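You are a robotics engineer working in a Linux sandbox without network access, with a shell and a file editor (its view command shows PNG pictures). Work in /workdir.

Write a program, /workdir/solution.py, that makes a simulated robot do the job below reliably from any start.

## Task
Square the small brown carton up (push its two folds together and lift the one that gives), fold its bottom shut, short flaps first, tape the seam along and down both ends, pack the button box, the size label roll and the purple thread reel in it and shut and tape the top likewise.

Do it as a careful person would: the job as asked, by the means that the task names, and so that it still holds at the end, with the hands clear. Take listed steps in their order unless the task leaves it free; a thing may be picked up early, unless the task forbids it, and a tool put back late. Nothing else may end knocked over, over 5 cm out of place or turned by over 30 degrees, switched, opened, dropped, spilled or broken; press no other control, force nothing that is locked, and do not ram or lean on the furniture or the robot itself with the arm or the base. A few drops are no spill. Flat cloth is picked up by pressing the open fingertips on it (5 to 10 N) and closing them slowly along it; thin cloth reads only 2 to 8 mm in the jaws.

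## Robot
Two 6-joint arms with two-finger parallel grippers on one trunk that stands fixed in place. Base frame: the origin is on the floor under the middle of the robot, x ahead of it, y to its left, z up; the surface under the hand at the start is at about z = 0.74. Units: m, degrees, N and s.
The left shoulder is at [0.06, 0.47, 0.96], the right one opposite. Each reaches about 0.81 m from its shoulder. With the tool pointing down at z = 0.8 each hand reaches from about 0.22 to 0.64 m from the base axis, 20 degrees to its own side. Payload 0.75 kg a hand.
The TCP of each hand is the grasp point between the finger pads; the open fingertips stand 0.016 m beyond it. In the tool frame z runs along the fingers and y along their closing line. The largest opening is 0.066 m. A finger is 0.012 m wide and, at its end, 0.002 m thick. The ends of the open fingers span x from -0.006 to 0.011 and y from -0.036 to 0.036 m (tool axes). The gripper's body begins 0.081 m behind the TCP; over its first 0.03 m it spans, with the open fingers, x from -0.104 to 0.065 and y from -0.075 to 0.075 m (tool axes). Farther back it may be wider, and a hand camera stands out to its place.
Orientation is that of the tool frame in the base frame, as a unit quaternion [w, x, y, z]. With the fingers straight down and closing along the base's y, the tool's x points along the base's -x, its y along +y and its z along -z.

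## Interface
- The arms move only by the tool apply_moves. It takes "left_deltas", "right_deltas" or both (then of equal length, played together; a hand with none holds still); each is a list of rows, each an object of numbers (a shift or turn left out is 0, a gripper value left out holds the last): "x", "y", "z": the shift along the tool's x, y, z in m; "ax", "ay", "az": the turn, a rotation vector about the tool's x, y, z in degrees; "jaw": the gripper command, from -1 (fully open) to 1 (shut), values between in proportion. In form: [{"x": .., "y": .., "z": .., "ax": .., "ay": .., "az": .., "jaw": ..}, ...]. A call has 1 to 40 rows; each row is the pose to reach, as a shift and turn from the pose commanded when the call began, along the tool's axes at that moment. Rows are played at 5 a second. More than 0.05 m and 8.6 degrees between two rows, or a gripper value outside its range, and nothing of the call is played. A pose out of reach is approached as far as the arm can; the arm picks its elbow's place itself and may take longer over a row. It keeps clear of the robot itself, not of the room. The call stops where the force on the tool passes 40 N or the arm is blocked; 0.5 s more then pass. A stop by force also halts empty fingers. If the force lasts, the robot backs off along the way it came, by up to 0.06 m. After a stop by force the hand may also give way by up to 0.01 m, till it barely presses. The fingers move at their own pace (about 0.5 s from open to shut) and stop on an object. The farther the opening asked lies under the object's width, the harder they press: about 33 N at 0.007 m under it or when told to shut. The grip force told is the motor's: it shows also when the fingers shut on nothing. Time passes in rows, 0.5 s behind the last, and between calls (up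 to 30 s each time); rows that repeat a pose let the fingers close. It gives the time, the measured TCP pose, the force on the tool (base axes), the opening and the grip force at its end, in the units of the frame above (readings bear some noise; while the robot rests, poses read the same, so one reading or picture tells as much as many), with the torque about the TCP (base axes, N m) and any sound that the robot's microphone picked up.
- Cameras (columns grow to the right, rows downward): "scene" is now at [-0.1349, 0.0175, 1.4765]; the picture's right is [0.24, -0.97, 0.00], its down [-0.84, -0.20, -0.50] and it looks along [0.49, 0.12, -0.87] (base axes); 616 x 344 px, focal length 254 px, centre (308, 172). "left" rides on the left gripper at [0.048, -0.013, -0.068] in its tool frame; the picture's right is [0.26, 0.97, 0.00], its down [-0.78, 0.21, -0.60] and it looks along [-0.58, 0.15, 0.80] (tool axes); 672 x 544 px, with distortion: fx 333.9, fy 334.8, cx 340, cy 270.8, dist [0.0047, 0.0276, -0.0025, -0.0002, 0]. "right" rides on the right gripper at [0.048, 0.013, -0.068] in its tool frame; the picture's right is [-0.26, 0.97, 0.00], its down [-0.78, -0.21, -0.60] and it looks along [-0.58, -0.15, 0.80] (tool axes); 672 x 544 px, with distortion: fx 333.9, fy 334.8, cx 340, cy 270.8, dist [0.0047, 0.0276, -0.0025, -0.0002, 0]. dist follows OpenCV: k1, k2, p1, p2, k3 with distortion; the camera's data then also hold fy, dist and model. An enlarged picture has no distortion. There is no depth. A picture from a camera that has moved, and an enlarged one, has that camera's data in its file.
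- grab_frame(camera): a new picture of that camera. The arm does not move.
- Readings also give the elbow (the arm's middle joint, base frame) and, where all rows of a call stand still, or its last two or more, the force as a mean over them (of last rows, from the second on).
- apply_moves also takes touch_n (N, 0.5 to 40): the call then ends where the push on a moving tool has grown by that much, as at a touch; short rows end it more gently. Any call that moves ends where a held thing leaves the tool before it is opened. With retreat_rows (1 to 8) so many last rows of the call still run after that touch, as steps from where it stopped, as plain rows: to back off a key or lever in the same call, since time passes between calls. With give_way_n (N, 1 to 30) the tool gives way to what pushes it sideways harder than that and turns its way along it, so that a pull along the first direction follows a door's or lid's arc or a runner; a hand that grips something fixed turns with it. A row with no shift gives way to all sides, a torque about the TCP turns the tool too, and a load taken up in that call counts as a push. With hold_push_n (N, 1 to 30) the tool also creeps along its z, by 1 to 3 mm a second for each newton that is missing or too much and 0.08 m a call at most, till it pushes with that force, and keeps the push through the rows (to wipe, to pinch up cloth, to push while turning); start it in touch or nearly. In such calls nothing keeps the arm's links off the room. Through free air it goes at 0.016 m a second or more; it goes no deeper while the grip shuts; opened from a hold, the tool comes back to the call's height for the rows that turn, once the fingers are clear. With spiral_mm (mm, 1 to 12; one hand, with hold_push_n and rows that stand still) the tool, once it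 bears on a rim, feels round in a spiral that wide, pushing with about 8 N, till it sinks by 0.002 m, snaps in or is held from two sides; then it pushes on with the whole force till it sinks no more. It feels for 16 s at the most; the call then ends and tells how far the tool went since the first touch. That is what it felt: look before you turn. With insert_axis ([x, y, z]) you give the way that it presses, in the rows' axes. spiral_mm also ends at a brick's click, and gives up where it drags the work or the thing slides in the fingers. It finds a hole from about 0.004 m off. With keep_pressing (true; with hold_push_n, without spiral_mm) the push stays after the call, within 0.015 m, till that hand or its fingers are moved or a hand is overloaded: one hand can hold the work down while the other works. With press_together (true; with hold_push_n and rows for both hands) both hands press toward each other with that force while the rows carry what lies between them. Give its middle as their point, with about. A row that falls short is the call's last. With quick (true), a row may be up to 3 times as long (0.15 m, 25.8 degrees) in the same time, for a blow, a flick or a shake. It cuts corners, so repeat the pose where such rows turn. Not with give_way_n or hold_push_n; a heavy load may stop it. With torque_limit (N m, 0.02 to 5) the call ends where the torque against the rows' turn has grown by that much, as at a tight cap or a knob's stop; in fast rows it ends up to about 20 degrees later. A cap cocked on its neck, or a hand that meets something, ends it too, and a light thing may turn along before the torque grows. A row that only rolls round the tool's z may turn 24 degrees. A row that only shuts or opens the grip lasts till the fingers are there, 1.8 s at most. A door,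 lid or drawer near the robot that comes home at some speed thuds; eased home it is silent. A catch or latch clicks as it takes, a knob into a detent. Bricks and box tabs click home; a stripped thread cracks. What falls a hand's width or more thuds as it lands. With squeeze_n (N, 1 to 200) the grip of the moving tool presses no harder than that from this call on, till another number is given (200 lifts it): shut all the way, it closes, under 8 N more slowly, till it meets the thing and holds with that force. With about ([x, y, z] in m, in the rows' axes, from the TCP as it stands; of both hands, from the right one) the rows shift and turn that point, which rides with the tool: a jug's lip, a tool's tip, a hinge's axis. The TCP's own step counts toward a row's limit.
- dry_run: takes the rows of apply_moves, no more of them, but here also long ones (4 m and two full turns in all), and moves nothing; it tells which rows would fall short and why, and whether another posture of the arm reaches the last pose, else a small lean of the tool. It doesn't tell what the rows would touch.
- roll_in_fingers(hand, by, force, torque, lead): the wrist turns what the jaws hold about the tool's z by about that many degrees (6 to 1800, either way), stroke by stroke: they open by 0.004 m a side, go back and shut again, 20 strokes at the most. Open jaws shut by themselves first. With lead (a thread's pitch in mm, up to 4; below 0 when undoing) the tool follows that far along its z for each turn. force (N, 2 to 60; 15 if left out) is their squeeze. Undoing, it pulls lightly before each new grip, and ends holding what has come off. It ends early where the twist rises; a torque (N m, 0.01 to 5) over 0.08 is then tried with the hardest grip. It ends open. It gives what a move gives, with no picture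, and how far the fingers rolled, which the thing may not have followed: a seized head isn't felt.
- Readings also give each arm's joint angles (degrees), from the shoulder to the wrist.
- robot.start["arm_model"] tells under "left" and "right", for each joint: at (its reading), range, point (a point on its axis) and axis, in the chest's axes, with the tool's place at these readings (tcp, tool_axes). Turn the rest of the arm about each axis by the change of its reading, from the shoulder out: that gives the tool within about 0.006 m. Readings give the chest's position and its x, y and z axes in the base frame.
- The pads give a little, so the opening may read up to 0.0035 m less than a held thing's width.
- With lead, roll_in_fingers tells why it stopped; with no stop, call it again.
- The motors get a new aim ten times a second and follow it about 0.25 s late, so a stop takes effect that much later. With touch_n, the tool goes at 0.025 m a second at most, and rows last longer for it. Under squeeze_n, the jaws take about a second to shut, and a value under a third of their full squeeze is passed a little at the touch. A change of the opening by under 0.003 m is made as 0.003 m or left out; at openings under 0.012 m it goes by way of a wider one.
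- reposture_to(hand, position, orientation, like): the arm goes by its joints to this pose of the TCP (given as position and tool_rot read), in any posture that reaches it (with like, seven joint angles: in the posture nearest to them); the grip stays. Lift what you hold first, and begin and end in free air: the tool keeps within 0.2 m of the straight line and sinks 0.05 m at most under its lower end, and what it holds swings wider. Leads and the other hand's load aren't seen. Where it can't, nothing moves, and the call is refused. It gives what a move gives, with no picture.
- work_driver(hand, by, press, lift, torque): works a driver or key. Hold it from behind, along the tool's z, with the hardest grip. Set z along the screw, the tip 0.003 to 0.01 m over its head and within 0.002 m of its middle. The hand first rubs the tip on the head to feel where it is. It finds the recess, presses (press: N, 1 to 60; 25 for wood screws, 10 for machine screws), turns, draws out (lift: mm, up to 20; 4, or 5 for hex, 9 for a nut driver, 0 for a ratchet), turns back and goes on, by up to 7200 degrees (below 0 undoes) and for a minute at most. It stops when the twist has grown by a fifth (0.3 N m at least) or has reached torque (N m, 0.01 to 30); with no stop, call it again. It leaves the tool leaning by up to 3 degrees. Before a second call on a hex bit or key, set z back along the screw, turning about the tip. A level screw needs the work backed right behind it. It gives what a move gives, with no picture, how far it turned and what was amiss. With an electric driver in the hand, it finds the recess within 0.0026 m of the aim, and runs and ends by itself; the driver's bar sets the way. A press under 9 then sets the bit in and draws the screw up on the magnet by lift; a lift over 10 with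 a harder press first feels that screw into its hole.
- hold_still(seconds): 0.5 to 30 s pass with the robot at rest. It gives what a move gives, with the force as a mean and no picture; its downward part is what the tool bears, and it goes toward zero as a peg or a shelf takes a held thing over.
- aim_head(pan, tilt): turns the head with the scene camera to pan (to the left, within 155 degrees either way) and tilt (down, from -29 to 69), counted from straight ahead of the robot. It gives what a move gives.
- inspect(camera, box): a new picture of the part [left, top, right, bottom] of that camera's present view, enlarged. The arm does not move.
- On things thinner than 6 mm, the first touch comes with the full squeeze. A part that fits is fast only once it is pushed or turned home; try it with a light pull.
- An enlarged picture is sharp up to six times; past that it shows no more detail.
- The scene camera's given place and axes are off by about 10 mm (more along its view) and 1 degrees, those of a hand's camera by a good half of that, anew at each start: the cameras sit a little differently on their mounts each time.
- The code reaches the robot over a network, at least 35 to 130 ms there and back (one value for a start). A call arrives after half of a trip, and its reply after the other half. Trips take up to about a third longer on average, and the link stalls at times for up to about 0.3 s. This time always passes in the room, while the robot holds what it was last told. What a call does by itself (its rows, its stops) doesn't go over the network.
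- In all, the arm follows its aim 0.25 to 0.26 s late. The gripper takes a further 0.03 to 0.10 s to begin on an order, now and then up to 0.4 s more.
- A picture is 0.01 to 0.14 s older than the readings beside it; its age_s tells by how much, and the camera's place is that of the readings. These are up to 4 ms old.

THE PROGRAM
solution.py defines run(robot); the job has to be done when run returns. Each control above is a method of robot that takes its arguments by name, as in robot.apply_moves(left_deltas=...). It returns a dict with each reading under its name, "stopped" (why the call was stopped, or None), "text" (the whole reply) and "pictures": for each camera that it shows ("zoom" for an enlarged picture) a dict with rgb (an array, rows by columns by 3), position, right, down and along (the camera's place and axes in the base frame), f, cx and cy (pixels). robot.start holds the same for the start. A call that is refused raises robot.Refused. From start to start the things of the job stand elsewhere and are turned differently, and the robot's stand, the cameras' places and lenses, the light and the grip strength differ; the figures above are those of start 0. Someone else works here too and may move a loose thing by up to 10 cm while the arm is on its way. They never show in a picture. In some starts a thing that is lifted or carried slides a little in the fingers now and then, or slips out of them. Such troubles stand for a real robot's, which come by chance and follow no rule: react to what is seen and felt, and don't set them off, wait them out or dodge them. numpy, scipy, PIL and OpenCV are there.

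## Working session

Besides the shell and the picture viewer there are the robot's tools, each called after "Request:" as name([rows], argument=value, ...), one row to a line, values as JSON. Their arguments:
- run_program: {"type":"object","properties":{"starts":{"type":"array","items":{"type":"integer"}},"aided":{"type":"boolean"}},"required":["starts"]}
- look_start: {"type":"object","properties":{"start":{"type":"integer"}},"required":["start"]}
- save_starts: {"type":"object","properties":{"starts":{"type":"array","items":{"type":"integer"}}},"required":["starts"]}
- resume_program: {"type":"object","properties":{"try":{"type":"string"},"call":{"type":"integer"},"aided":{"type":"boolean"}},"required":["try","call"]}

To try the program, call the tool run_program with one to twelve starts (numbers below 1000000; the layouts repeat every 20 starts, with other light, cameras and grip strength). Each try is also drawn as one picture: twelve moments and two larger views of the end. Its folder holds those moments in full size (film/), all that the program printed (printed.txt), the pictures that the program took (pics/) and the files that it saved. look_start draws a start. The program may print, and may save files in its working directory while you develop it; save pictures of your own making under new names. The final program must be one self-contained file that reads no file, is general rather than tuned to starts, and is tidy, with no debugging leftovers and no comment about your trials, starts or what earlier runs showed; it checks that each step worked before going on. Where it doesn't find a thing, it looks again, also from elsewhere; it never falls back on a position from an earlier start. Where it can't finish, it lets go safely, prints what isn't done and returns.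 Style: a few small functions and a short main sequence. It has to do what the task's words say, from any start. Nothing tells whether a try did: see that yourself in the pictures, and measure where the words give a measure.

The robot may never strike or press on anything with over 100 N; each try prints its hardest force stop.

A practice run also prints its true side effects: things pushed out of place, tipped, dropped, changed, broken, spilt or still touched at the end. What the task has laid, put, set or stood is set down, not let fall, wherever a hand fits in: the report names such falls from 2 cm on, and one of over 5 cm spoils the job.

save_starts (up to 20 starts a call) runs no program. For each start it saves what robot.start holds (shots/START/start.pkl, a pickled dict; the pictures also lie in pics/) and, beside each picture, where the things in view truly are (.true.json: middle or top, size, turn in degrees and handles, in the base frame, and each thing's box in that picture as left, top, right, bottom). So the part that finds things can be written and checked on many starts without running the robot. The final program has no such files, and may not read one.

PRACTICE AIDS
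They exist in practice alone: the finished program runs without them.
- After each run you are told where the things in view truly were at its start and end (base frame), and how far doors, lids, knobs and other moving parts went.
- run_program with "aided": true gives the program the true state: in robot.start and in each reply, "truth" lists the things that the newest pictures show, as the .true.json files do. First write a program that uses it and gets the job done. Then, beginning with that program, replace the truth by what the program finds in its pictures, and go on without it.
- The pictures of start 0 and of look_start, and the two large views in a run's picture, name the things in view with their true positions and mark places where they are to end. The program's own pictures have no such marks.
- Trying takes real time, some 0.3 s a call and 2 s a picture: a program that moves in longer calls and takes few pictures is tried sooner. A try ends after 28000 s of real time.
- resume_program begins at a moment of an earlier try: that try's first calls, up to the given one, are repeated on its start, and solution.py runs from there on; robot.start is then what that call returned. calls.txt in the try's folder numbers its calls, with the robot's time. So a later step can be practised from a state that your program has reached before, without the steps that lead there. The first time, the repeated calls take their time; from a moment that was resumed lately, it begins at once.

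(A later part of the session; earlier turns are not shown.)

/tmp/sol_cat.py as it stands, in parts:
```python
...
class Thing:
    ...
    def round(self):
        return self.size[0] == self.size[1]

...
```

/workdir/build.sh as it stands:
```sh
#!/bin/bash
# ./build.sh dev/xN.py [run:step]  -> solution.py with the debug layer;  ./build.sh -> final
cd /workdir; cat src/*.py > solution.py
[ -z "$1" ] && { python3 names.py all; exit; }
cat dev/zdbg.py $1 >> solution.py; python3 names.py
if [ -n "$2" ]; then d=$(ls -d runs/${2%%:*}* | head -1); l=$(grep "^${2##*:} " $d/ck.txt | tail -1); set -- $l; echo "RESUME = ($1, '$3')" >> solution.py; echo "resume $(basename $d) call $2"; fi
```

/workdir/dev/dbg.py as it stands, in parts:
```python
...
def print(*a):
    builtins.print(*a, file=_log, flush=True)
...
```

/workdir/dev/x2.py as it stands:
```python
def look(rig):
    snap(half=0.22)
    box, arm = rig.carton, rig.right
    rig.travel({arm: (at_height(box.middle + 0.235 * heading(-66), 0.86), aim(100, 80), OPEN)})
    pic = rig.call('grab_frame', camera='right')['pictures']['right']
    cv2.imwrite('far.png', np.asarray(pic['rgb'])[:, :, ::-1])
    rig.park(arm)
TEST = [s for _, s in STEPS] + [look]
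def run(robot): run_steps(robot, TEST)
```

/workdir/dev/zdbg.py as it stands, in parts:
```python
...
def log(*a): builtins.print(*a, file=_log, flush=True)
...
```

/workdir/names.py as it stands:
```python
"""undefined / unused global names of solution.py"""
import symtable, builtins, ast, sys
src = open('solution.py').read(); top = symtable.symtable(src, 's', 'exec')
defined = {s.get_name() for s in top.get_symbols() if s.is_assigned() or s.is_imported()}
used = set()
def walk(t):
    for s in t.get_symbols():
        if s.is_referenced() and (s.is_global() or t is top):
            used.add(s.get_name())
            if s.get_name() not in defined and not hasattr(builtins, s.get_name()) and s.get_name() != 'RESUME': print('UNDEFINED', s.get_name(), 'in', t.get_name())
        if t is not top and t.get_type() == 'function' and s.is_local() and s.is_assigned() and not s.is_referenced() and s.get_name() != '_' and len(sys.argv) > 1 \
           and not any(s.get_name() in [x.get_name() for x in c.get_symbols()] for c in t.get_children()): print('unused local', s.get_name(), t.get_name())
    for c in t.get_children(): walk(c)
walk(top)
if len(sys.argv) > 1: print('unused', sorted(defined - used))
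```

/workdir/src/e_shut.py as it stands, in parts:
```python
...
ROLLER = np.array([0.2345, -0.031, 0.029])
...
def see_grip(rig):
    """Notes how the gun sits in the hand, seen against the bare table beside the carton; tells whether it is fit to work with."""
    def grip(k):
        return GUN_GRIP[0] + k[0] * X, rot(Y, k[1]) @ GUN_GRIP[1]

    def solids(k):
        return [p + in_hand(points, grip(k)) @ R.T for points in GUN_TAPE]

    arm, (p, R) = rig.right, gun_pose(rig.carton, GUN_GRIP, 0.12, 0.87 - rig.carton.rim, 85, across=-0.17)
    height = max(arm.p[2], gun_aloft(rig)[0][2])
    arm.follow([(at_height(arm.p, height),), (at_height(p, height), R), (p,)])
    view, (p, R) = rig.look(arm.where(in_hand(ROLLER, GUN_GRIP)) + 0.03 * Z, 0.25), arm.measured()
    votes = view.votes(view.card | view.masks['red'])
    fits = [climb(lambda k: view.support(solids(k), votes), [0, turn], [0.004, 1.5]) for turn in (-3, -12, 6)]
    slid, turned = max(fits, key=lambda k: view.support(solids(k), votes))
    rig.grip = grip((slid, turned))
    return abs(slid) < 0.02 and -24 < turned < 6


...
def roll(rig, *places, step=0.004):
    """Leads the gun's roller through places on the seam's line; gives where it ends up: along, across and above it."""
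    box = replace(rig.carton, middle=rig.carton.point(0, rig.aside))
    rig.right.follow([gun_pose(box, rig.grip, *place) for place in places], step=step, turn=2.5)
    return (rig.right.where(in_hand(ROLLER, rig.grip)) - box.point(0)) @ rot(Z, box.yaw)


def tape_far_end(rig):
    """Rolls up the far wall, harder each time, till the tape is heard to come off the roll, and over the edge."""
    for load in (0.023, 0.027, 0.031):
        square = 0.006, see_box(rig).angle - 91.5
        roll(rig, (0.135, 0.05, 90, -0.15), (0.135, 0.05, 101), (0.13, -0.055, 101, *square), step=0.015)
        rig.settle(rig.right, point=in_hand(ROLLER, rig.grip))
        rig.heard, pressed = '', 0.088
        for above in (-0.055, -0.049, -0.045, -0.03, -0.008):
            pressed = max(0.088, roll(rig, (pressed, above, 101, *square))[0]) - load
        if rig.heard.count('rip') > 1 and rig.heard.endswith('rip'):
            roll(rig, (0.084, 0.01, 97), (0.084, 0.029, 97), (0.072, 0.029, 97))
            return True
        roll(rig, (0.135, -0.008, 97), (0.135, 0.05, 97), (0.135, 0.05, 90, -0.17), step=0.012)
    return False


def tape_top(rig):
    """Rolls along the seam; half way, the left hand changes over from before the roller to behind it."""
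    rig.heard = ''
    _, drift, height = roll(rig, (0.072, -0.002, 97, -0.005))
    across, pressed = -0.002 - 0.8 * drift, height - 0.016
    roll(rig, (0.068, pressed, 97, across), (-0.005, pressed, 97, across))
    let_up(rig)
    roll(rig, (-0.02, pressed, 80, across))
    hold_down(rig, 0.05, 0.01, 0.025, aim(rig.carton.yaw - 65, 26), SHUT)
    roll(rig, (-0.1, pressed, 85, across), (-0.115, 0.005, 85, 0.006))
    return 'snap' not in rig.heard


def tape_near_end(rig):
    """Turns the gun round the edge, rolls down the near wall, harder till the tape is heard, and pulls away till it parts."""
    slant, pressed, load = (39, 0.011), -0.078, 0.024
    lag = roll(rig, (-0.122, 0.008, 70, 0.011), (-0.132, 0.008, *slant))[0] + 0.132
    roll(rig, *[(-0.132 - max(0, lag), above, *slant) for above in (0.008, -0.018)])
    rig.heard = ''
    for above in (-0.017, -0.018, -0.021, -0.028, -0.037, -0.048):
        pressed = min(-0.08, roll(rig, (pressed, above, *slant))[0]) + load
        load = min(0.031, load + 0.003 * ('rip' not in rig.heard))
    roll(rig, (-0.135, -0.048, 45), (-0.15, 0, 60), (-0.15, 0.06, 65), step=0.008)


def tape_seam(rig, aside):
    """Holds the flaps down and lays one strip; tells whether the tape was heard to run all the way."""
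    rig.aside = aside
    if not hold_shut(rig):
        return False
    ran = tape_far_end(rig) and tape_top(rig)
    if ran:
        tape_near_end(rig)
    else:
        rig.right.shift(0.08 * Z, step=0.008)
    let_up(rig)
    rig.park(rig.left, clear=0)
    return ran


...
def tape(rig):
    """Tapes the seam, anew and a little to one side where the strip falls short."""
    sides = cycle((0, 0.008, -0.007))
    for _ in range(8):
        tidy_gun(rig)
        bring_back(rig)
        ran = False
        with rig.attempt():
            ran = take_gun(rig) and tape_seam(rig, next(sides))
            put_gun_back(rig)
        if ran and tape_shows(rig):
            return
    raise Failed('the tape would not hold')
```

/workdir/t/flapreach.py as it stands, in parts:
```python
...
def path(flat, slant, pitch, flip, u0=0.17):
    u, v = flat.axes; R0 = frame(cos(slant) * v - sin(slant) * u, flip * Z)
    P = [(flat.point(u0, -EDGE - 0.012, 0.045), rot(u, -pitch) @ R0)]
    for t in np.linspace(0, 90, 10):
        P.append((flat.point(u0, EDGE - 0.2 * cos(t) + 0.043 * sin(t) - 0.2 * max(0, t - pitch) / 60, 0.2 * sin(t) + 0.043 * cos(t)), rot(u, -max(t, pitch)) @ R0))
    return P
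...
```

```bash
cd /workdir && grep -n "tape_\|ROLLER" runs/107_start206/trace.txt | sed -n 1,45p | cut -c1-260
```

```text
215:#215 t535 travel350<take_gun1355 |R (531 -451 1009) e(-3 0 -15) F(2 0 -9) w22 ROLLER est(196 -51 104) true(206 -54 111)
216:#216 t541 travel350<take_gun1355 |R (449 -451 1103) e(-3 0 -12) F(1 1 -9) w22 ROLLER est(183 -237 23) true(182 -227 36)
217:#217 t543 travel350<take_gun1355 |R (417 -465 1115) e(-4 0 -10) F(1 1 -9) w22 ROLLER est(219 -309 39) true(214 -298 48)
218:#218 t546 see_grip1334<take_gun1356 |R (450 -327 1036) e(-3 -1 -12) F(0 -1 0) w22 ROLLER est(117 -173 -44) true(114 -163 -34)
228:#228 t566 roll1450<tape_far_1458 |R (590 -218 982) e(-1 -5 -18) F(2 0 0) w22 ROLLER est(130 -1 -71) true(124 -4 -74) || (449 -78 854) y149 t90 z(806 902) babof=88 batf=4 fbof=90 lbof=90 lw=87 rbof=90
229:#228 ROLLER at(128 -5 -71) cmd(130 -55)
230:#229 t567 settle338<tape_far_1459 |R (594 -211 993) e(3 1 -8) F(-14 -3 -7) w22 ROLLER est(131 7 -61) true(125 2 -64)
231:#230 t568 settle338<tape_far_1459 |R (595 -209 997) e(4 3 -4) F(-15 -5 -7) w22 ROLLER est(131 9 -57) true(127 5 -60)
232:#231 t569 settle338<tape_far_1459 |R (596 -208 998) e(5 4 -3) F(-15 -5 -7) w22 ROLLER est(131 10 -56) true(126 6 -59)
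233:#232 t572 roll1450<tape_far_1462 |R (572 -202 997) e(17 -11 -4) F(18 1 -4) w22 ROLLER est(110 5 -58) true(111 4 -64)
234:#232 ROLLER at(108 1 -58) cmd(88 -55)
235:#233 t573 roll1450<tape_far_1462 |R (568 -201 999) e(16 -11 -8) F(6 -2 -12) w22 ROLLER est(107 2 -56) true(112 4 -64)
236:#233 ROLLER at(105 -2 -56) cmd(85 -49)
237:#234 t574 roll1450<tape_far_1462 |R (567 -200 1005) e(17 -12 -6) F(5 -2 -11) w22 ROLLER est(106 2 -51) true(111 4 -59)
238:#234 ROLLER at(104 -1 -51) cmd(82 -45)
239:#235 t575 roll1450<tape_far_1462 |R (566 -199 1019) e(17 -12 -7) F(6 -3 -11) w23 ROLLER est(105 3 -37) true(112 3 -46) HEARD rip
240:#235 ROLLER at(103 -1 -37) cmd(81 -30)
241:#236 t577 roll1450<tape_far_1462 |R (566 -198 1041) e(18 -11 -7) F(6 -3 -10) w23 ROLLER est(104 4 -15) true(112 4 -24) HEARD rip
242:#236 ROLLER at(102 0 -15) cmd(80 -8)
243:#237 t580 roll1450<tape_far_1464 |R (538 -173 1083) e(9 5 -6) F(16 6 1) w22 ROLLER est(75 6 25) true(71 17 19) HEARD rip
244:#237 ROLLER at(73 3 25) cmd(72 29)
245:#238 t582 roll1450<tape_top1473 |R (535 -176 1078) e(8 6 20) F(10 4 9) w22 ROLLER est(74 9 19) true(68 20 14) || (449 -78 854) y149 t90 z(806 902) babof=89 batf=4 fbof=90 lbof=90 lw=87 rbof=90
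246:#238 ROLLER at(73 6 19) cmd(72 -2)
247:#239 t587 roll1450<tape_top1475 |R (469 -140 1078) e(9 5 16) F(10 4 6) w22 ROLLER est(0 6 19) true(-7 19 15) || (449 -78 854) y149 t90 z(806 902) babof=90 batf=4 fbof=90 lbof=90 lw=87 rbof=90 HEARD snap
248:#239 ROLLER at(-2 3 19) cmd(-5 3)
249:#240 t590 let_up1443<tape_top1476 |L (368 -104 926) e(-3 -1 -6) F(1 -2 -6) w66 || (450 -75 854) y149 t90 z(806 902) babof=90 fbof=90 lbof=90 lw=87 rbof=90
250:#241 t592 let_up1444<tape_top1476 |L (421 -22 969) e(4 3 -3) F(0 0 -5) w66
251:#242 t596 roll1450<tape_top1477 |R (414 -107 1089) e(8 6 19) F(6 5 5) w22 ROLLER est(-15 5 21) true(-18 22 16) || (450 -77 854) y149 t90 z(806 902) babof=88 fbof=90 lbof=90 lw=87 rbof=90
252:#242 ROLLER at(-16 3 21) cmd(-20 3)
254:#244 t601 hold_down1422<tape_top1478 |L (491 -93 913) e(-5 -1 -14) F(2 -1 4) w0
257:#247 t604 hold_down1424<tape_top1478 |L (474 -137 926) e(10 12 -1) F(-6 9 2) w0 || (449 -78 854) y149 t90 z(806 902) babof=88 batf=4 fbof=90 lbof=90 lw=87 rbof=90
258:#248 t608 hold_down1425<tape_top1478 |L (472 -149 911) e(9 0 38) F(8 -6 15) w0 || (448 -79 854) y149 t90 z(806 902) babof=88 batf=4 fbof=90 lbof=90 lw=87 rbof=90
259:#249 t613 roll1450<tape_top1479 |R (349 -54 1072) e(6 6 0) F(-3 -6 -6) w22 ROLLER est(-112 10 6) true(-115 15 0) || (450 -76 854) y149 t90 z(806 902) babof=53 fbof=90 lbof=90 lw=87 rbof=90
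260:#249 ROLLER at(-113 9 6) cmd(-115 5)
261:#250 t615 tape_seam1504<tape1527 |R (349 -53 1150) e(6 7 -1) F(-6 -9 -10) w22 ROLLER est(-114 9 85) true(-120 14 78)
262:#251 t618 let_up1443<tape_seam1505 |L (463 -143 933) e(0 5 0) F(14 -12 -3) w0 || (450 -76 854) y149 t90 z(806 902) babof=53 fbof=69 lbof=89 lw=87 rbof=90
263:#252 t620 let_up1444<tape_seam1505 |L (516 -70 975) e(7 1 2) F(-16 12 -1) w0 || (466 -45 854) y162 t90 z(806 902) babof=53 fbof=53 lbof=89 lw=87 rbof=90
264:#253 t621 park355<tape_seam1506 |L (517 -70 975) e(8 2 2) F(-16 12 0) w0
266:#255 t630 see_grip1334<put_gun_b1360 |R (459 -328 1052) e(4 4 4) F(1 1 0) w22 ROLLER est(62 -208 -15) true(60 -200 -18)
268:#257 t632 put_gun_b1362<tape1528 |R (425 -466 1130) e(3 5 6) F(1 0 -8) w22 ROLLER est(131 -352 64) true(129 -354 64)
269:#258 t638 travel350<put_gun_b1363 |R (528 -441 1055) e(-2 -1 -14) F(0 -1 0) w22 ROLLER est(147 -135 99) true(141 -132 104)
270:#259 t644 travel350<put_gun_b1363 |R (530 -473 863) e(-6 -1 -12) F(0 -1 0) w22 ROLLER est(329 -226 2) true(331 -223 13)
302:#291 t730 travel350<take_gun1355 |R (538 -457 996) e(-3 -1 -15) F(1 1 -9) w22 ROLLER est(242 -49 92) true(223 -52 107)
303:#292 t736 travel350<take_gun1355 |R (463 -448 1095) e(-2 0 -12) F(2 0 -8) w22 ROLLER est(187 -188 37) true(175 -204 36)
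304:#293 t739 travel350<take_gun1355 |R (418 -464 1115) e(-3 -1 -10) F(3 0 -9) w22 ROLLER est(225 -278 48) true(223 -296 49)
```

```bash
cd /workdir && ls runs | tail -30 && ls runs/107_start206 && ls runs/107_start206/pics | wc -l && cat runs/107_start206/log.txt | sed -n 20,80p | cut -c1-200
```

```text
099_start107
099_start111
099_start112
099_start113
099_start114
099_start115
099_start117
099_start132
099_start133
099_start134
100_start113
101_start113
102_start113
103_start133
104_start113
105_start113
106_start200
106_start201
106_start202
106_start203
106_start204
106_start205
106_start206
106_start207
106_start208
106_start209
107_start202
107_start204
107_start206
107_start226
calls.txt
ck.txt
far.png
film
film.png
log.txt
pics
printed.txt
reads.pkl
solution.py
trace.txt
300
    opened 17 tilt 0 (492 -113 742) y-91 t0 z(740 744) lw=18
    Flat (498 -112) yaw -91.0 err (6 1) -0.0
    box #99 (446 -190) yaw -96.5 angle 20.7 flaps [0. 0.] err (5 1) -0.5 true angle 21.5
     true (422 -128 854) yaw -96.0 tilt 90 z [0.806, 0.902];baw=158.5 ftf=1.4 lw=21.5 rbof=1.2 rw=21.5
== 5 square_up #99 t=148
    box #100 (446 -190) yaw -96.4 angle 20.5 flaps [0. 0.] err (5 1) -0.4 true angle 21.5
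    box #118 (436 -135) yaw -126.7 angle 94.6 flaps [0. 0.] err (4 1) 0.3 true angle 95.3
     true (375 -100 854) yaw -127.0 tilt 90 z [0.806, 0.902];batf=0.6 baw=84.7 lw=95.3 rbof=1.2 rw=95.3
== 6 fold_short_flaps #118 t=218
    box #119 (436 -135) yaw -126.9 angle 94.9 flaps [0. 0.] err (4 1) 0.1 true angle 95.3
    box #131 (416 -124) yaw -212.2 angle 87.6 flaps [0. 0.] err (4 1) -0.2 true angle 88.0
    box #132 (416 -125) yaw -32.4 angle 87.5 flaps [0. 0.] err (5 1) -0.4 true angle 88.0
    box #154 (411 -118) yaw -29.8 angle 87.5 flaps [0. 0.] err (5 1) 0.2 true angle 87.0
     true (452 -72 854) yaw 149.0 tilt 90 z [0.806, 0.902];babof=0.8 batf=0.7 baw=93.0 ftf=0.8 lbof=87.0 lw=87.0 rbof=89.8 rw=87.0
== 7 fold_long_flaps #177 t=400
    box #178 (419 -126) yaw -30.8 angle 86.3 flaps [0. 0.] err (4 2) 0.2 true angle 87.0
    box #179 (419 -126) yaw -30.6 angle 87.5 flaps [-1.  1.] err (4 2) 0.4 true angle 87.0
    box #190 (414 -129) yaw -30.3 angle 87.5 flaps [49.  0.] err (4 2) 0.7 true angle 87.0
    box #203 (415 -126) yaw -30.8 angle 87.5 flaps [44. 52.] err (4 2) 0.2 true angle 87.8
     true (448 -72 854) yaw 149.0 tilt 90 z [0.806, 0.902];babof=48.4 batf=1.0 baw=92.2 fbof=53.1 ftf=1.7 lbof=88.3 lw=87.8 rbof=90.0 rw=87.8
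== 8 tape #203 t=501
    the tape gun (445 -489) 10 err (8 0)
    box #205 (415 -126) yaw -31.0 angle 87.5 flaps [44. 52.] err (4 2) 0.0 true angle 87.8
    GRIP True 14 -5
    box #220 (415 -126) yaw -31.0 angle 87.5 flaps [44. 52.] err (4 2) -0.0 true angle 87.8
    box #227 (415 -132) yaw -30.7 angle 87.5 flaps [90 90] err (3 1) 0.3 true angle 87.3
  #239 heard snap
    TAPE ran False
    GRIP True 11 -9
    the tape gun (461 -494) 12 err (8 0)
    box #271 (448 -106) yaw -18.0 angle 87.5 flaps [33. 50.] err (5 2) 0.0 true angle 87.0
    box #281 (412 -124) yaw -31.9 angle 87.5 flaps [49. 50.] err (4 2) 0.1 true angle 87.0
    GRIP True 13 -2
    box #296 (413 -124) yaw -31.9 angle 87.5 flaps [50. 51.] err (4 1) 0.1 true angle 87.0
    box #302 (416 -129) yaw -33.3 angle 87.5 flaps [90 90] err (5 3) -1.3 true angle 87.0
  #314 heard snap
    TAPE ran False
    GRIP True 13 -1
    the tape gun (460 -490) 10 err (8 0)
    box #349 (413 -127) yaw -34.6 angle 87.5 flaps [109. 113.] err (4 2) 0.4 true angle 87.2
    GRIP True 13 -5
    box #364 (413 -128) yaw -34.9 angle 87.5 flaps [ 79. 149.] err (4 1) 0.1 true angle 87.2
    box #371 (414 -131) yaw -35.2 angle 87.5 flaps [90 90] err (4 2) -0.2 true angle 87.0
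  #382 heard snap, rip
    TAPE ran False
  #401 heard snap
    GRIP True 12 -5
    the tape gun (463 -493) 12 err (8 0)
    box #417 (414 -130) yaw -34.7 angle 87.5 flaps [ 79. 100.] err (3 2) 0.3 true angle 87.0
    GRIP True 15 -2
    box #433 (415 -130) yaw -34.9 angle 87.5 flaps [ 80. 120.] err (4 2) 0.1 true angle 87.0
    box #439 (419 -140) yaw -35.8 angle 87.5 flaps [90 90] err (4 3) -0.8 true angle 87.0
  #451 heard snap
    TAPE ran False
  #469 heard snap
    GRIP True 13 -2
    the tape gun (460 -488) 10 err (8 0)
    box #485 (420 -140) yaw -34.9 angle 87.5 flaps [79. 87.] err (4 2) 0.1 true angle 87.0
    GRIP True 13 -2
    box #501 (420 -140) yaw -35.0 angle 87.5 flaps [80. 86.] err (4 2) 0.0 true angle 87.0
    box #508 (425 -150) yaw -36.0 angle 87.5 flaps [90 90] err (5 2) -1.0 true angle 87.0
```

```bash
cd /workdir && cat > t/lateral.py <<'EOF'
import sys,glob,re,os,numpy as np
np.set_printoptions(suppress=True,linewidth=200,precision=1)
rows=[]
for pre in sys.argv[1:]:
  for run in sorted(glob.glob('/workdir/runs/%s*'%pre)):
    if not os.path.exists(run+'/trace.txt'): continue
    T=[l for l in open(run+'/trace.txt') if ' ROLLER at' not in l]
    L=open(run+'/log.txt').read()
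    grips=re.findall(r'GRIP \w+ (-?\d+) (-?\d+)\n(?:(?!    GRIP).*\n)*?    TAPE ran (\w+)',L)
    passes=[];cur=None;last=-99
    for l in T:
        n=int(l.split()[0][1:]); f=l.split()[2]
        if 'hold_shut' in f and (cur is None or cur): cur=[];passes.append(cur)
        if f.startswith('roll') and cur is not None: cur.append(l)
    passes=[p for p in passes if p]
    def tr(l):
        m=re.search(r'est\((.*?)\) true\((.*?)\)',l)
        return m and (int(m[1].split()[1]),int(m[2].split()[1]))
    fresh=True
    for k,p in enumerate(passes):
        if k>=len(grips): continue
        far=[tr(l) for l in p if 'tape_far' in l]; top=[tr(l) for l in p if 'tape_top' in l]; near=[tr(l) for l in p if 'tape_near' in l]
        was=fresh; fresh=grips[k][2]=='True'
        if not was or len(top)<4 or not all(far[-4:]+top): continue
        near=[x for x in near[2:8] if x]
        r=[far[-4],far[-2],far[-1]]+top[:4]+([near[0],near[-1]] if near else [(np.nan,np.nan)]*2)
        rows.append((os.path.basename(run).replace('start',''),int(grips[k][0]),int(grips[k][1]),np.array(r,float)))
rows.sort(key=lambda r:r[2])
if os.environ.get('V'):
  for n,s,t,r in rows: print('%-8s %3d %3d'%(n,s,t),' '.join('%3.0f'%x for x in r[:,1]),' | ',' '.join('%3.0f'%x for x in r[:,0]))
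A=np.array([r[3] for r in rows]); turn=np.array([r[2] for r in rows]); slid=np.array([r[1] for r in rows])
print('wall0 wall1 edge top0 top1 top2 top3 near0 near1')
for lo,hi in((-30,-13),(-12,-8),(-7,-5),(-4,10)):
    m=(turn>=lo)&(turn<=hi)
    if m.sum(): print(lo,hi,m.sum(),'mean',np.nanmean(A[m,:,1],0),'sd',np.nanstd(A[m,:,1],0),'est',np.nanmean(A[m,:,0],0))
print('all min',np.nanmin(A[:,:,1],0),'max',np.nanmax(A[:,:,1],0))
for j in range(9):
    ok=~np.isnan(A[:,j,1]); Xm=np.c_[np.ones(len(A)),turn+9,slid-8,A[:,3,0]-6][ok]
    c=np.linalg.lstsq(Xm,A[ok,j,1],rcond=None)[0]; print(j,np.round(c,2).tolist(),'res %.1f'%np.std(A[ok,j,1]-Xm@c))
EOF
python3 t/lateral.py 094 095 096 097 098 099 107; V=1 python3 t/lateral.py 094 095 096 097 098 099 107 | head -100 | cut -c1-110
```

```text
wall0 wall1 edge top0 top1 top2 top3 near0 near1
-30 -13 24 mean [ 0.2  0.9  0.  -1.1 -1.9 -3.2 -6.6 -4.8 -1.6] sd [3.2 3.7 3.6 4.7 4.  4.8 5.2 6.4 5. ] est [ 4.3  4.9  5.3  5.9  7.4  7.9  7.6 13.3 16.1]
-12 -8 20 mean [ 3.5  4.1  4.5  4.8  1.7 -0.6 -2.2 -0.5 -1.3] sd [3.4 3.5 4.5 5.3 5.3 5.8 7.3 8.4 8. ] est [ 3.2  3.7  4.2  6.4  4.7  4.5  6.5 12.4 13.8]
-7 -5 17 mean [2.7 3.3 6.5 7.1 6.1 4.6 0.6 3.2 5.5] sd [1.9 1.9 3.9 4.8 3.9 4.8 5.1 4.7 5.2] est [ 3.5  4.   4.9  6.3  6.9  6.6  5.4 13.1 16.1]
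-4 10 12 mean [ 4.2  4.8  8.2  9.7  6.2  3.2 -0.2 -0.6  0.1] sd [3.5 3.3 4.  3.6 3.6 3.8 3.  2.7 3.6] est [ 3.4  3.8  4.8  9.2  5.   4.   8.2 14.4 19.1]
all min [ -4.  -4.  -5.  -7.  -7. -11. -15. -25. -18.] max [11. 12. 17. 20. 19. 22. 15. 17. 15.]
0 [2.52, 0.33, 0.05, 0.03] res 3.0
1 [3.06, 0.33, 0.03, 0.09] res 3.2
2 [4.49, 0.7, 0.11, -0.02] res 3.9
3 [4.66, 0.85, 0.24, 0.13] res 4.2
4 [2.78, 0.85, 0.05, -0.15] res 4.1
5 [0.75, 0.76, -0.01, -0.12] res 5.0
6 [-2.12, 0.67, 0.21, -0.13] res 5.4
7 [-0.32, 0.66, 0.12, -0.44] res 6.2
8 [0.86, 0.57, -0.04, -0.33] res 6.0
094_51    14 -19  -4  -4  -1  -5  -4  -5  -8  -5  -2  |    0   0   2   1   4   3   3  10  10
094_40    -1 -17  -2  -3  -2  -6  -6  -6  -9  -9  -2  |   -4  -5  -3  -5   2   6   1  10   8
097_29    -1 -16   0   1   4   0   3   4   2   8   7  |   -2  -1   1  -2   6   8   7  17  17
107_204   -1 -16  -2  -1  -3  -6  -5  -8 -12  -6  -5  |   10  10  10   7  11  13   9  18  19
097_29    -1 -15  -3  -1  -1  -4  -3  -1  -3   0   4  |   -6  -4  -2  -5   2   4   4  14  12
099_107   -3 -15  -1  -3  -4  -7  -5  -2  -7  -1   2  |    3   2   2  -2   7  10   6  16  17
099_112    8 -15   0  -1   2   0   0  -6 -10  -4  -3  |    7   7  11  10  11   7  11  18  20
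099_112   10 -15   3   2  -2   1  -1  -2  -8   3   7  |   10   9   8  11  13  14  15  21  21
107_204    0 -15   0   1  -5  -5  -5  -3  -7  -4  -1  |   10  11   8   8  13  17  12  21  19
094_37    15 -14  -1   1   1   1  -6  -6  -6 -12  -8  |    5   6   7  14   6   7  12  14  18
097_43     3 -14   2   3   0   0   0   1   0   3   3  |    6   7   5   6   8  11   8  16  16
097_59     6 -14  -4  -3  -1  -2  -1  -3 -10  -4  -6  |    4   5   7   6   7   4   3  10  13
097_59     5 -14  -2  -2  -1  -2  -2  -2  -9  -4   4  |    4   4   5   5   8   8   7  15  17
107_202    2 -14   0   2  -2  -2  -4 -10 -13 -10 -10  |    7   9   6   7   5   2   1  10  12
107_202    5 -14  -1  -1  -1  -4  -6  -6  -9  -6  -7  |    5   5   5   5   8  10   8  17  16
107_226    9 -14  -4  -1  -1  -1  -7  -7  -9 -11  -8  |   -2   0   3   6   3   5  12  10  18
094_22     4 -13  -1  -2  -4  -5  -5  -9 -13 -10  -9  |    6   7   7   6   9   9   4  12  16
094_28     5 -13   8  12   9   9   8  11   7 -25   2  |   14  18  13  14  14  15  18 -15  18
094_93    14 -13   8  10   9  10   6   5   2  -2  -1  |   15  16  16  21  16  18  21  24  28
097_30     7 -13   2   3  -3  -7  -5  -7 -12  -1   1  |   -4  -4  -4   2  -1   5   6  13  10
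097_43     3 -13   1   0  -1  -4  -3  -8 -12 -10  -8  |    6   6   6   4   9   7   3  10  14
097_55    12 -13   1   3   2   4   4  -3  -3   1   0  |    1   3   4   6   8   2   5  16  17
097_55     8 -13   5   3   6   7   3   1  -1  -1   4  |    3   3   4   9   5   6   7  15  15
099_115   13 -13   1   2   0   2  -1  -6  -8  -4  -3  |    5   4   6   8   3  -1  -1   7  16
094_22     2 -12   2   2  -3  -5  -6 -11 -15 -10  -8  |    9   8   6   4   7   9   1  10  14
094_24    -1 -12   2   3   0  -2  -4  -3 -13  -7  -8  |   13  13  13  12  14  19  10  19  19
094_93    13 -12   2   3   0   2  -7  -7 -11 -13 -18  |    8   9   7  16   4   8  12  17  22
097_30     6 -12  -1   1  -2  -4  -5  -9 -11 -10 -11  |   -6  -5  -5  -5  -1  -1  -2   5   6
094_37    12 -11   0   1   3   2  -1  -4  -4 nan nan  |    6   7  10  12   6   3   7 nan nan
094_93    11 -11   1   0   1   3  -1  -4 -10  -9  -7  |    7   8   8  12   8   3   6  12  17
094_41     9 -10   5   3   4   5   6   4   2   5   2  |   -2  -2  -3  -3   2   5   2  10   4
094_67    -3 -10   4   6   5   4   8   6   2   8   8  |    3   4   5   2   8   6   4  12  16
097_58     6 -10  11   9   8  10   5   5   0   3   5  |    2   2   1   6   2   4   5  14  13
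099_107   -1 -10   3   6  10   7  11   7   4   9   5  |   -2   1   2  -1   8   6   5  14  15
099_115   12 -10   4   5   4   7   0   1   1   2   2  |    5   5   6  11   4   5  11  17  16
099_133    1 -10  -2  -1   1   1  -1  -6  -9 -12 -13  |    5   5   7  10   7   1   7   8  14
107_226   11 -10   2   2   7   6   4   4   5  17   6  |   -1   0   3   3   4   2   4  11  15
094_40    -2  -9   2   2   8   7   6   4   2   1   0  |   -4  -3  -1  -3   3   6   5  11  11
094_65    12  -9   6   8  10  10   4  -6  -1  -6  -9  |   -1   0   2   8   1  -7   8   7  12
094_65     6  -9   9  11  11  14  -3  -4   7   1  -2  |    3   3   2  16  -3  -3  18  14  11
099_111   13  -9  10  12  14  16  11   6  10  11  11  |    1   1   5   4  -1  -3   4  11  13
094_28    -1  -8   1   1   1   4  -2  -5  -9  -6   1  |    7   8   7  12   7   9   7  14  15
094_67     0  -8   5   5   3   0   4   2   0   5   9  |    3   3   3   0   6   7   0  10  12
097_48    14  -8   5   3   4   8   5   9   6   2   2  |    8   7   6  12   8  11  17  19  17
094_41     4  -7   6   6   9   5   4   4  -2  -3   1  |   -2  -2   0  -5   2   5  -1   7  10
094_52     7  -7  -1   1   7   5   5   4  -2   2   4  |    7   7  11  11  11   8   5  12  21
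094_52     8  -7   3   3   6   7   4   4   3   5   9  |    9   9   8  13  12  12  11  18  17
099_132   11  -7   1   1   5   7   6   3   0   6   7  |    3   5   8   8  10   6   6  14  22
099_134    2  -7   1   2   5   4   7   7   2   7   8  |    1   2   4   3   8   5   5  13  19
094_23     5  -6   4   4   5   3   4   4   2   2   5  |    5   6   6   4   8   9   7  15  20
094_23     5  -6   3   5   3   3   5   2  -2   1   5  |    4   5   3   3   8   9   3  11  10
094_24    -2  -6   2   1   5   3   5   1  -7  -3  -5  |    9   9  10   9  12  11   5  12  18
094_51    13  -6   2   4   2   6   3   3   5  10  10  |    1   1   0   6   3   5   5  14  13
097_26     8  -6  -1   1   4   8   3   3  -1   0   0  |    1   1   3   8   4   5   9  14  13
097_48    11  -6   3   5  11  14  10   2   1   4   3  |    6   6   7  11   6   1   5  13  18
097_54     4  -6   4   8  13  14  11   8   6  12  15  |    4   4   5   8   7   9   7  17  18
099_111   12  -6   4   2   8  11   6   6   4  10  15  |    0   1   1   6   2   3   6  16  16
099_134    1  -6   4   2   2   3   6   5  -3   1   8  |    2   2   3   3   7  10   7  15  15
099_114    5  -5   2   3   4   5   4   1  -7  -4   3  |    3   3   5   5   5   3  -1   7  18
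099_114    4  -5   5   4   4   2   2   0  -4   2   0  |    5   5   4   5   6   7   3  12  10
107_206   14  -5   4   4  17  20  19  22  15 nan nan  |    2   4   6   9   6   5  10 nan nan
097_26     8  -4  -1  -1   4   7   5   3  -2   2   5  |   -1   0   2   6   5   3   4  10  18
097_54     6  -4   2   2  15  16  12   8  -1 nan nan  |    4   5   6   7   6   3   4 nan nan
097_56    15  -4   7   7  12  13   9   3  -5  -5  -1  |    0   0   1   4  -1  -4   0   6  14
099_133   14  -4   4   5   7   9   5   3  -1  -4   0  |    8   8   7  13   8  10  12  16  20
097_56    15  -3  11   9   6   9   2   2   0  -3  -3  |    3   1  -1   7  -1   1   8  12  15
097_58     6  -3  10  11  16  15  13  11   3 nan nan  |   -1  -1   2   3   2   1   1 nan nan
097_72    11  -3   4   5   7   8   9   1   0   3   6  |    2   2   5   8   8   3   5  13  21
099_132   12  -3   2   2   5   7   2   3  -4   1  -1  |    5   6   9  13   8   8  12  20  19
097_72    11  -2   4   4   6   5   6   5   3   0   0  |    6   6   7  11   9  10  16  19  24
099_117   15  -2   0   1   4   6   4  -3   1   1  -1  |    3   5   7  10   7   2  11  16  19
099_117   18  -2   3   5   6   7   2  -3  -3  -3  -7  |    7   8   7  16   5   5  13  17  21
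107_206   13  -2   4   7  11  14   6   5   6   2   3  |    5   5   5  12   4   6  13  15  20
wall0 wall1 edge top0 top1 top2 top3 near0 near1
-30 -13 24 mean [ 0.2  0.9  0.  -1.1 -1.9 -3.2 -6.6 -4.8 -1.6] sd [3.2 3.7 3.6 4.7 4.  4.8 5.2 6.4 5. ] est [ 
-12 -8 20 mean [ 3.5  4.1  4.5  4.8  1.7 -0.6 -2.2 -0.5 -1.3] sd [3.4 3.5 4.5 5.3 5.3 5.8 7.3 8.4 8. ] est [ 3
-7 -5 17 mean [2.7 3.3 6.5 7.1 6.1 4.6 0.6 3.2 5.5] sd [1.9 1.9 3.9 4.8 3.9 4.8 5.1 4.7 5.2] est [ 3.5  4.   4
-4 10 12 mean [ 4.2  4.8  8.2  9.7  6.2  3.2 -0.2 -0.6  0.1] sd [3.5 3.3 4.  3.6 3.6 3.8 3.  2.7 3.6] est [ 3.
all min [ -4.  -4.  -5.  -7.  -7. -11. -15. -25. -18.] max [11. 12. 17. 20. 19. 22. 15. 17. 15.]
0 [2.52, 0.33, 0.05, 0.03] res 3.0
1 [3.06, 0.33, 0.03, 0.09] res 3.2
2 [4.49, 0.7, 0.11, -0.02] res 3.9
3 [4.66, 0.85, 0.24, 0.13] res 4.2
4 [2.78, 0.85, 0.05, -0.15] res 4.1
5 [0.75, 0.76, -0.01, -0.12] res 5.0
6 [-2.12, 0.67, 0.21, -0.13] res 5.4
7 [-0.32, 0.66, 0.12, -0.44] res 6.2
8 [0.86, 0.57, -0.04, -0.33] res 6.0
```

```bash
cd /workdir && python3 - <<'EOF'
import re
p='src/e_shut.py'; s=open(p).read()
def rep(a,b):
    global s
    assert s.count(a)==1,a
    s=s.replace(a,b)
rep("""    rig.grip = grip((slid, turned))
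    return""","""    # under load the gun turns on a little toward where it rests against the hand
    rig.grip, rig.aside = grip((slid, turned)), -0.0007 * (turned + 12)
    return""")
rep("roll(rig, (0.084, 0.01, 97), (0.084, 0.029, 97), (0.072, 0.029, 97))","roll(rig, (0.084, 0.01, 97), (0.084, 0.029, 97, -0.003), (0.072, 0.029, 97, -0.003))")
rep("roll(rig, (0.072, -0.002, 97, -0.005))","roll(rig, (0.072, -0.002, 97, -0.006))")
rep("roll(rig, (-0.1, pressed, 85, across), (-0.115, 0.005, 85, 0.006))","roll(rig, (-0.1, pressed, 85, across + 0.004), (-0.115, 0.005, 85, 0.009))")
rep("slant, pressed, load = (39, 0.011), -0.078, 0.024","slant, pressed, load = (39, 0.013), -0.078, 0.024")
rep("(-0.122, 0.008, 70, 0.011)","(-0.122, 0.008, 70, 0.013)")
rep("    rig.aside = aside\n","    rig.aside += aside\n")
rep("sides = cycle((0, 0.008, -0.007))","sides = cycle((0, -0.006, 0, 0.006))")
open(p,'w').write(s)
EOF
./build.sh dev/x2.py; cat sl.sh
```

```text
#!/bin/bash
# shortest log: only steps and troubles
for d in $(ls -d /workdir/runs/$1*); do echo "-- $(basename $d): $(grep '^==' $d/log.txt | awk '{printf "%s%s ", $2, $(NF-1)}')"
grep -v "^==\|^     true\|    the .* err\|    box\|    Flat\|heard snap$\|the held thing left the tool; the c\|    opened\|TAPE .* True" $d/log.txt | sed 's/; the commanded.*//; s/stopped in //; s/the force on the tool passed its limit/force/; s/(the readings.*//; s/out of reach, approached as far as the arm can//; s/array//' | uniq | cut -c1-${2:-130} | head -${3:-25}; done
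```

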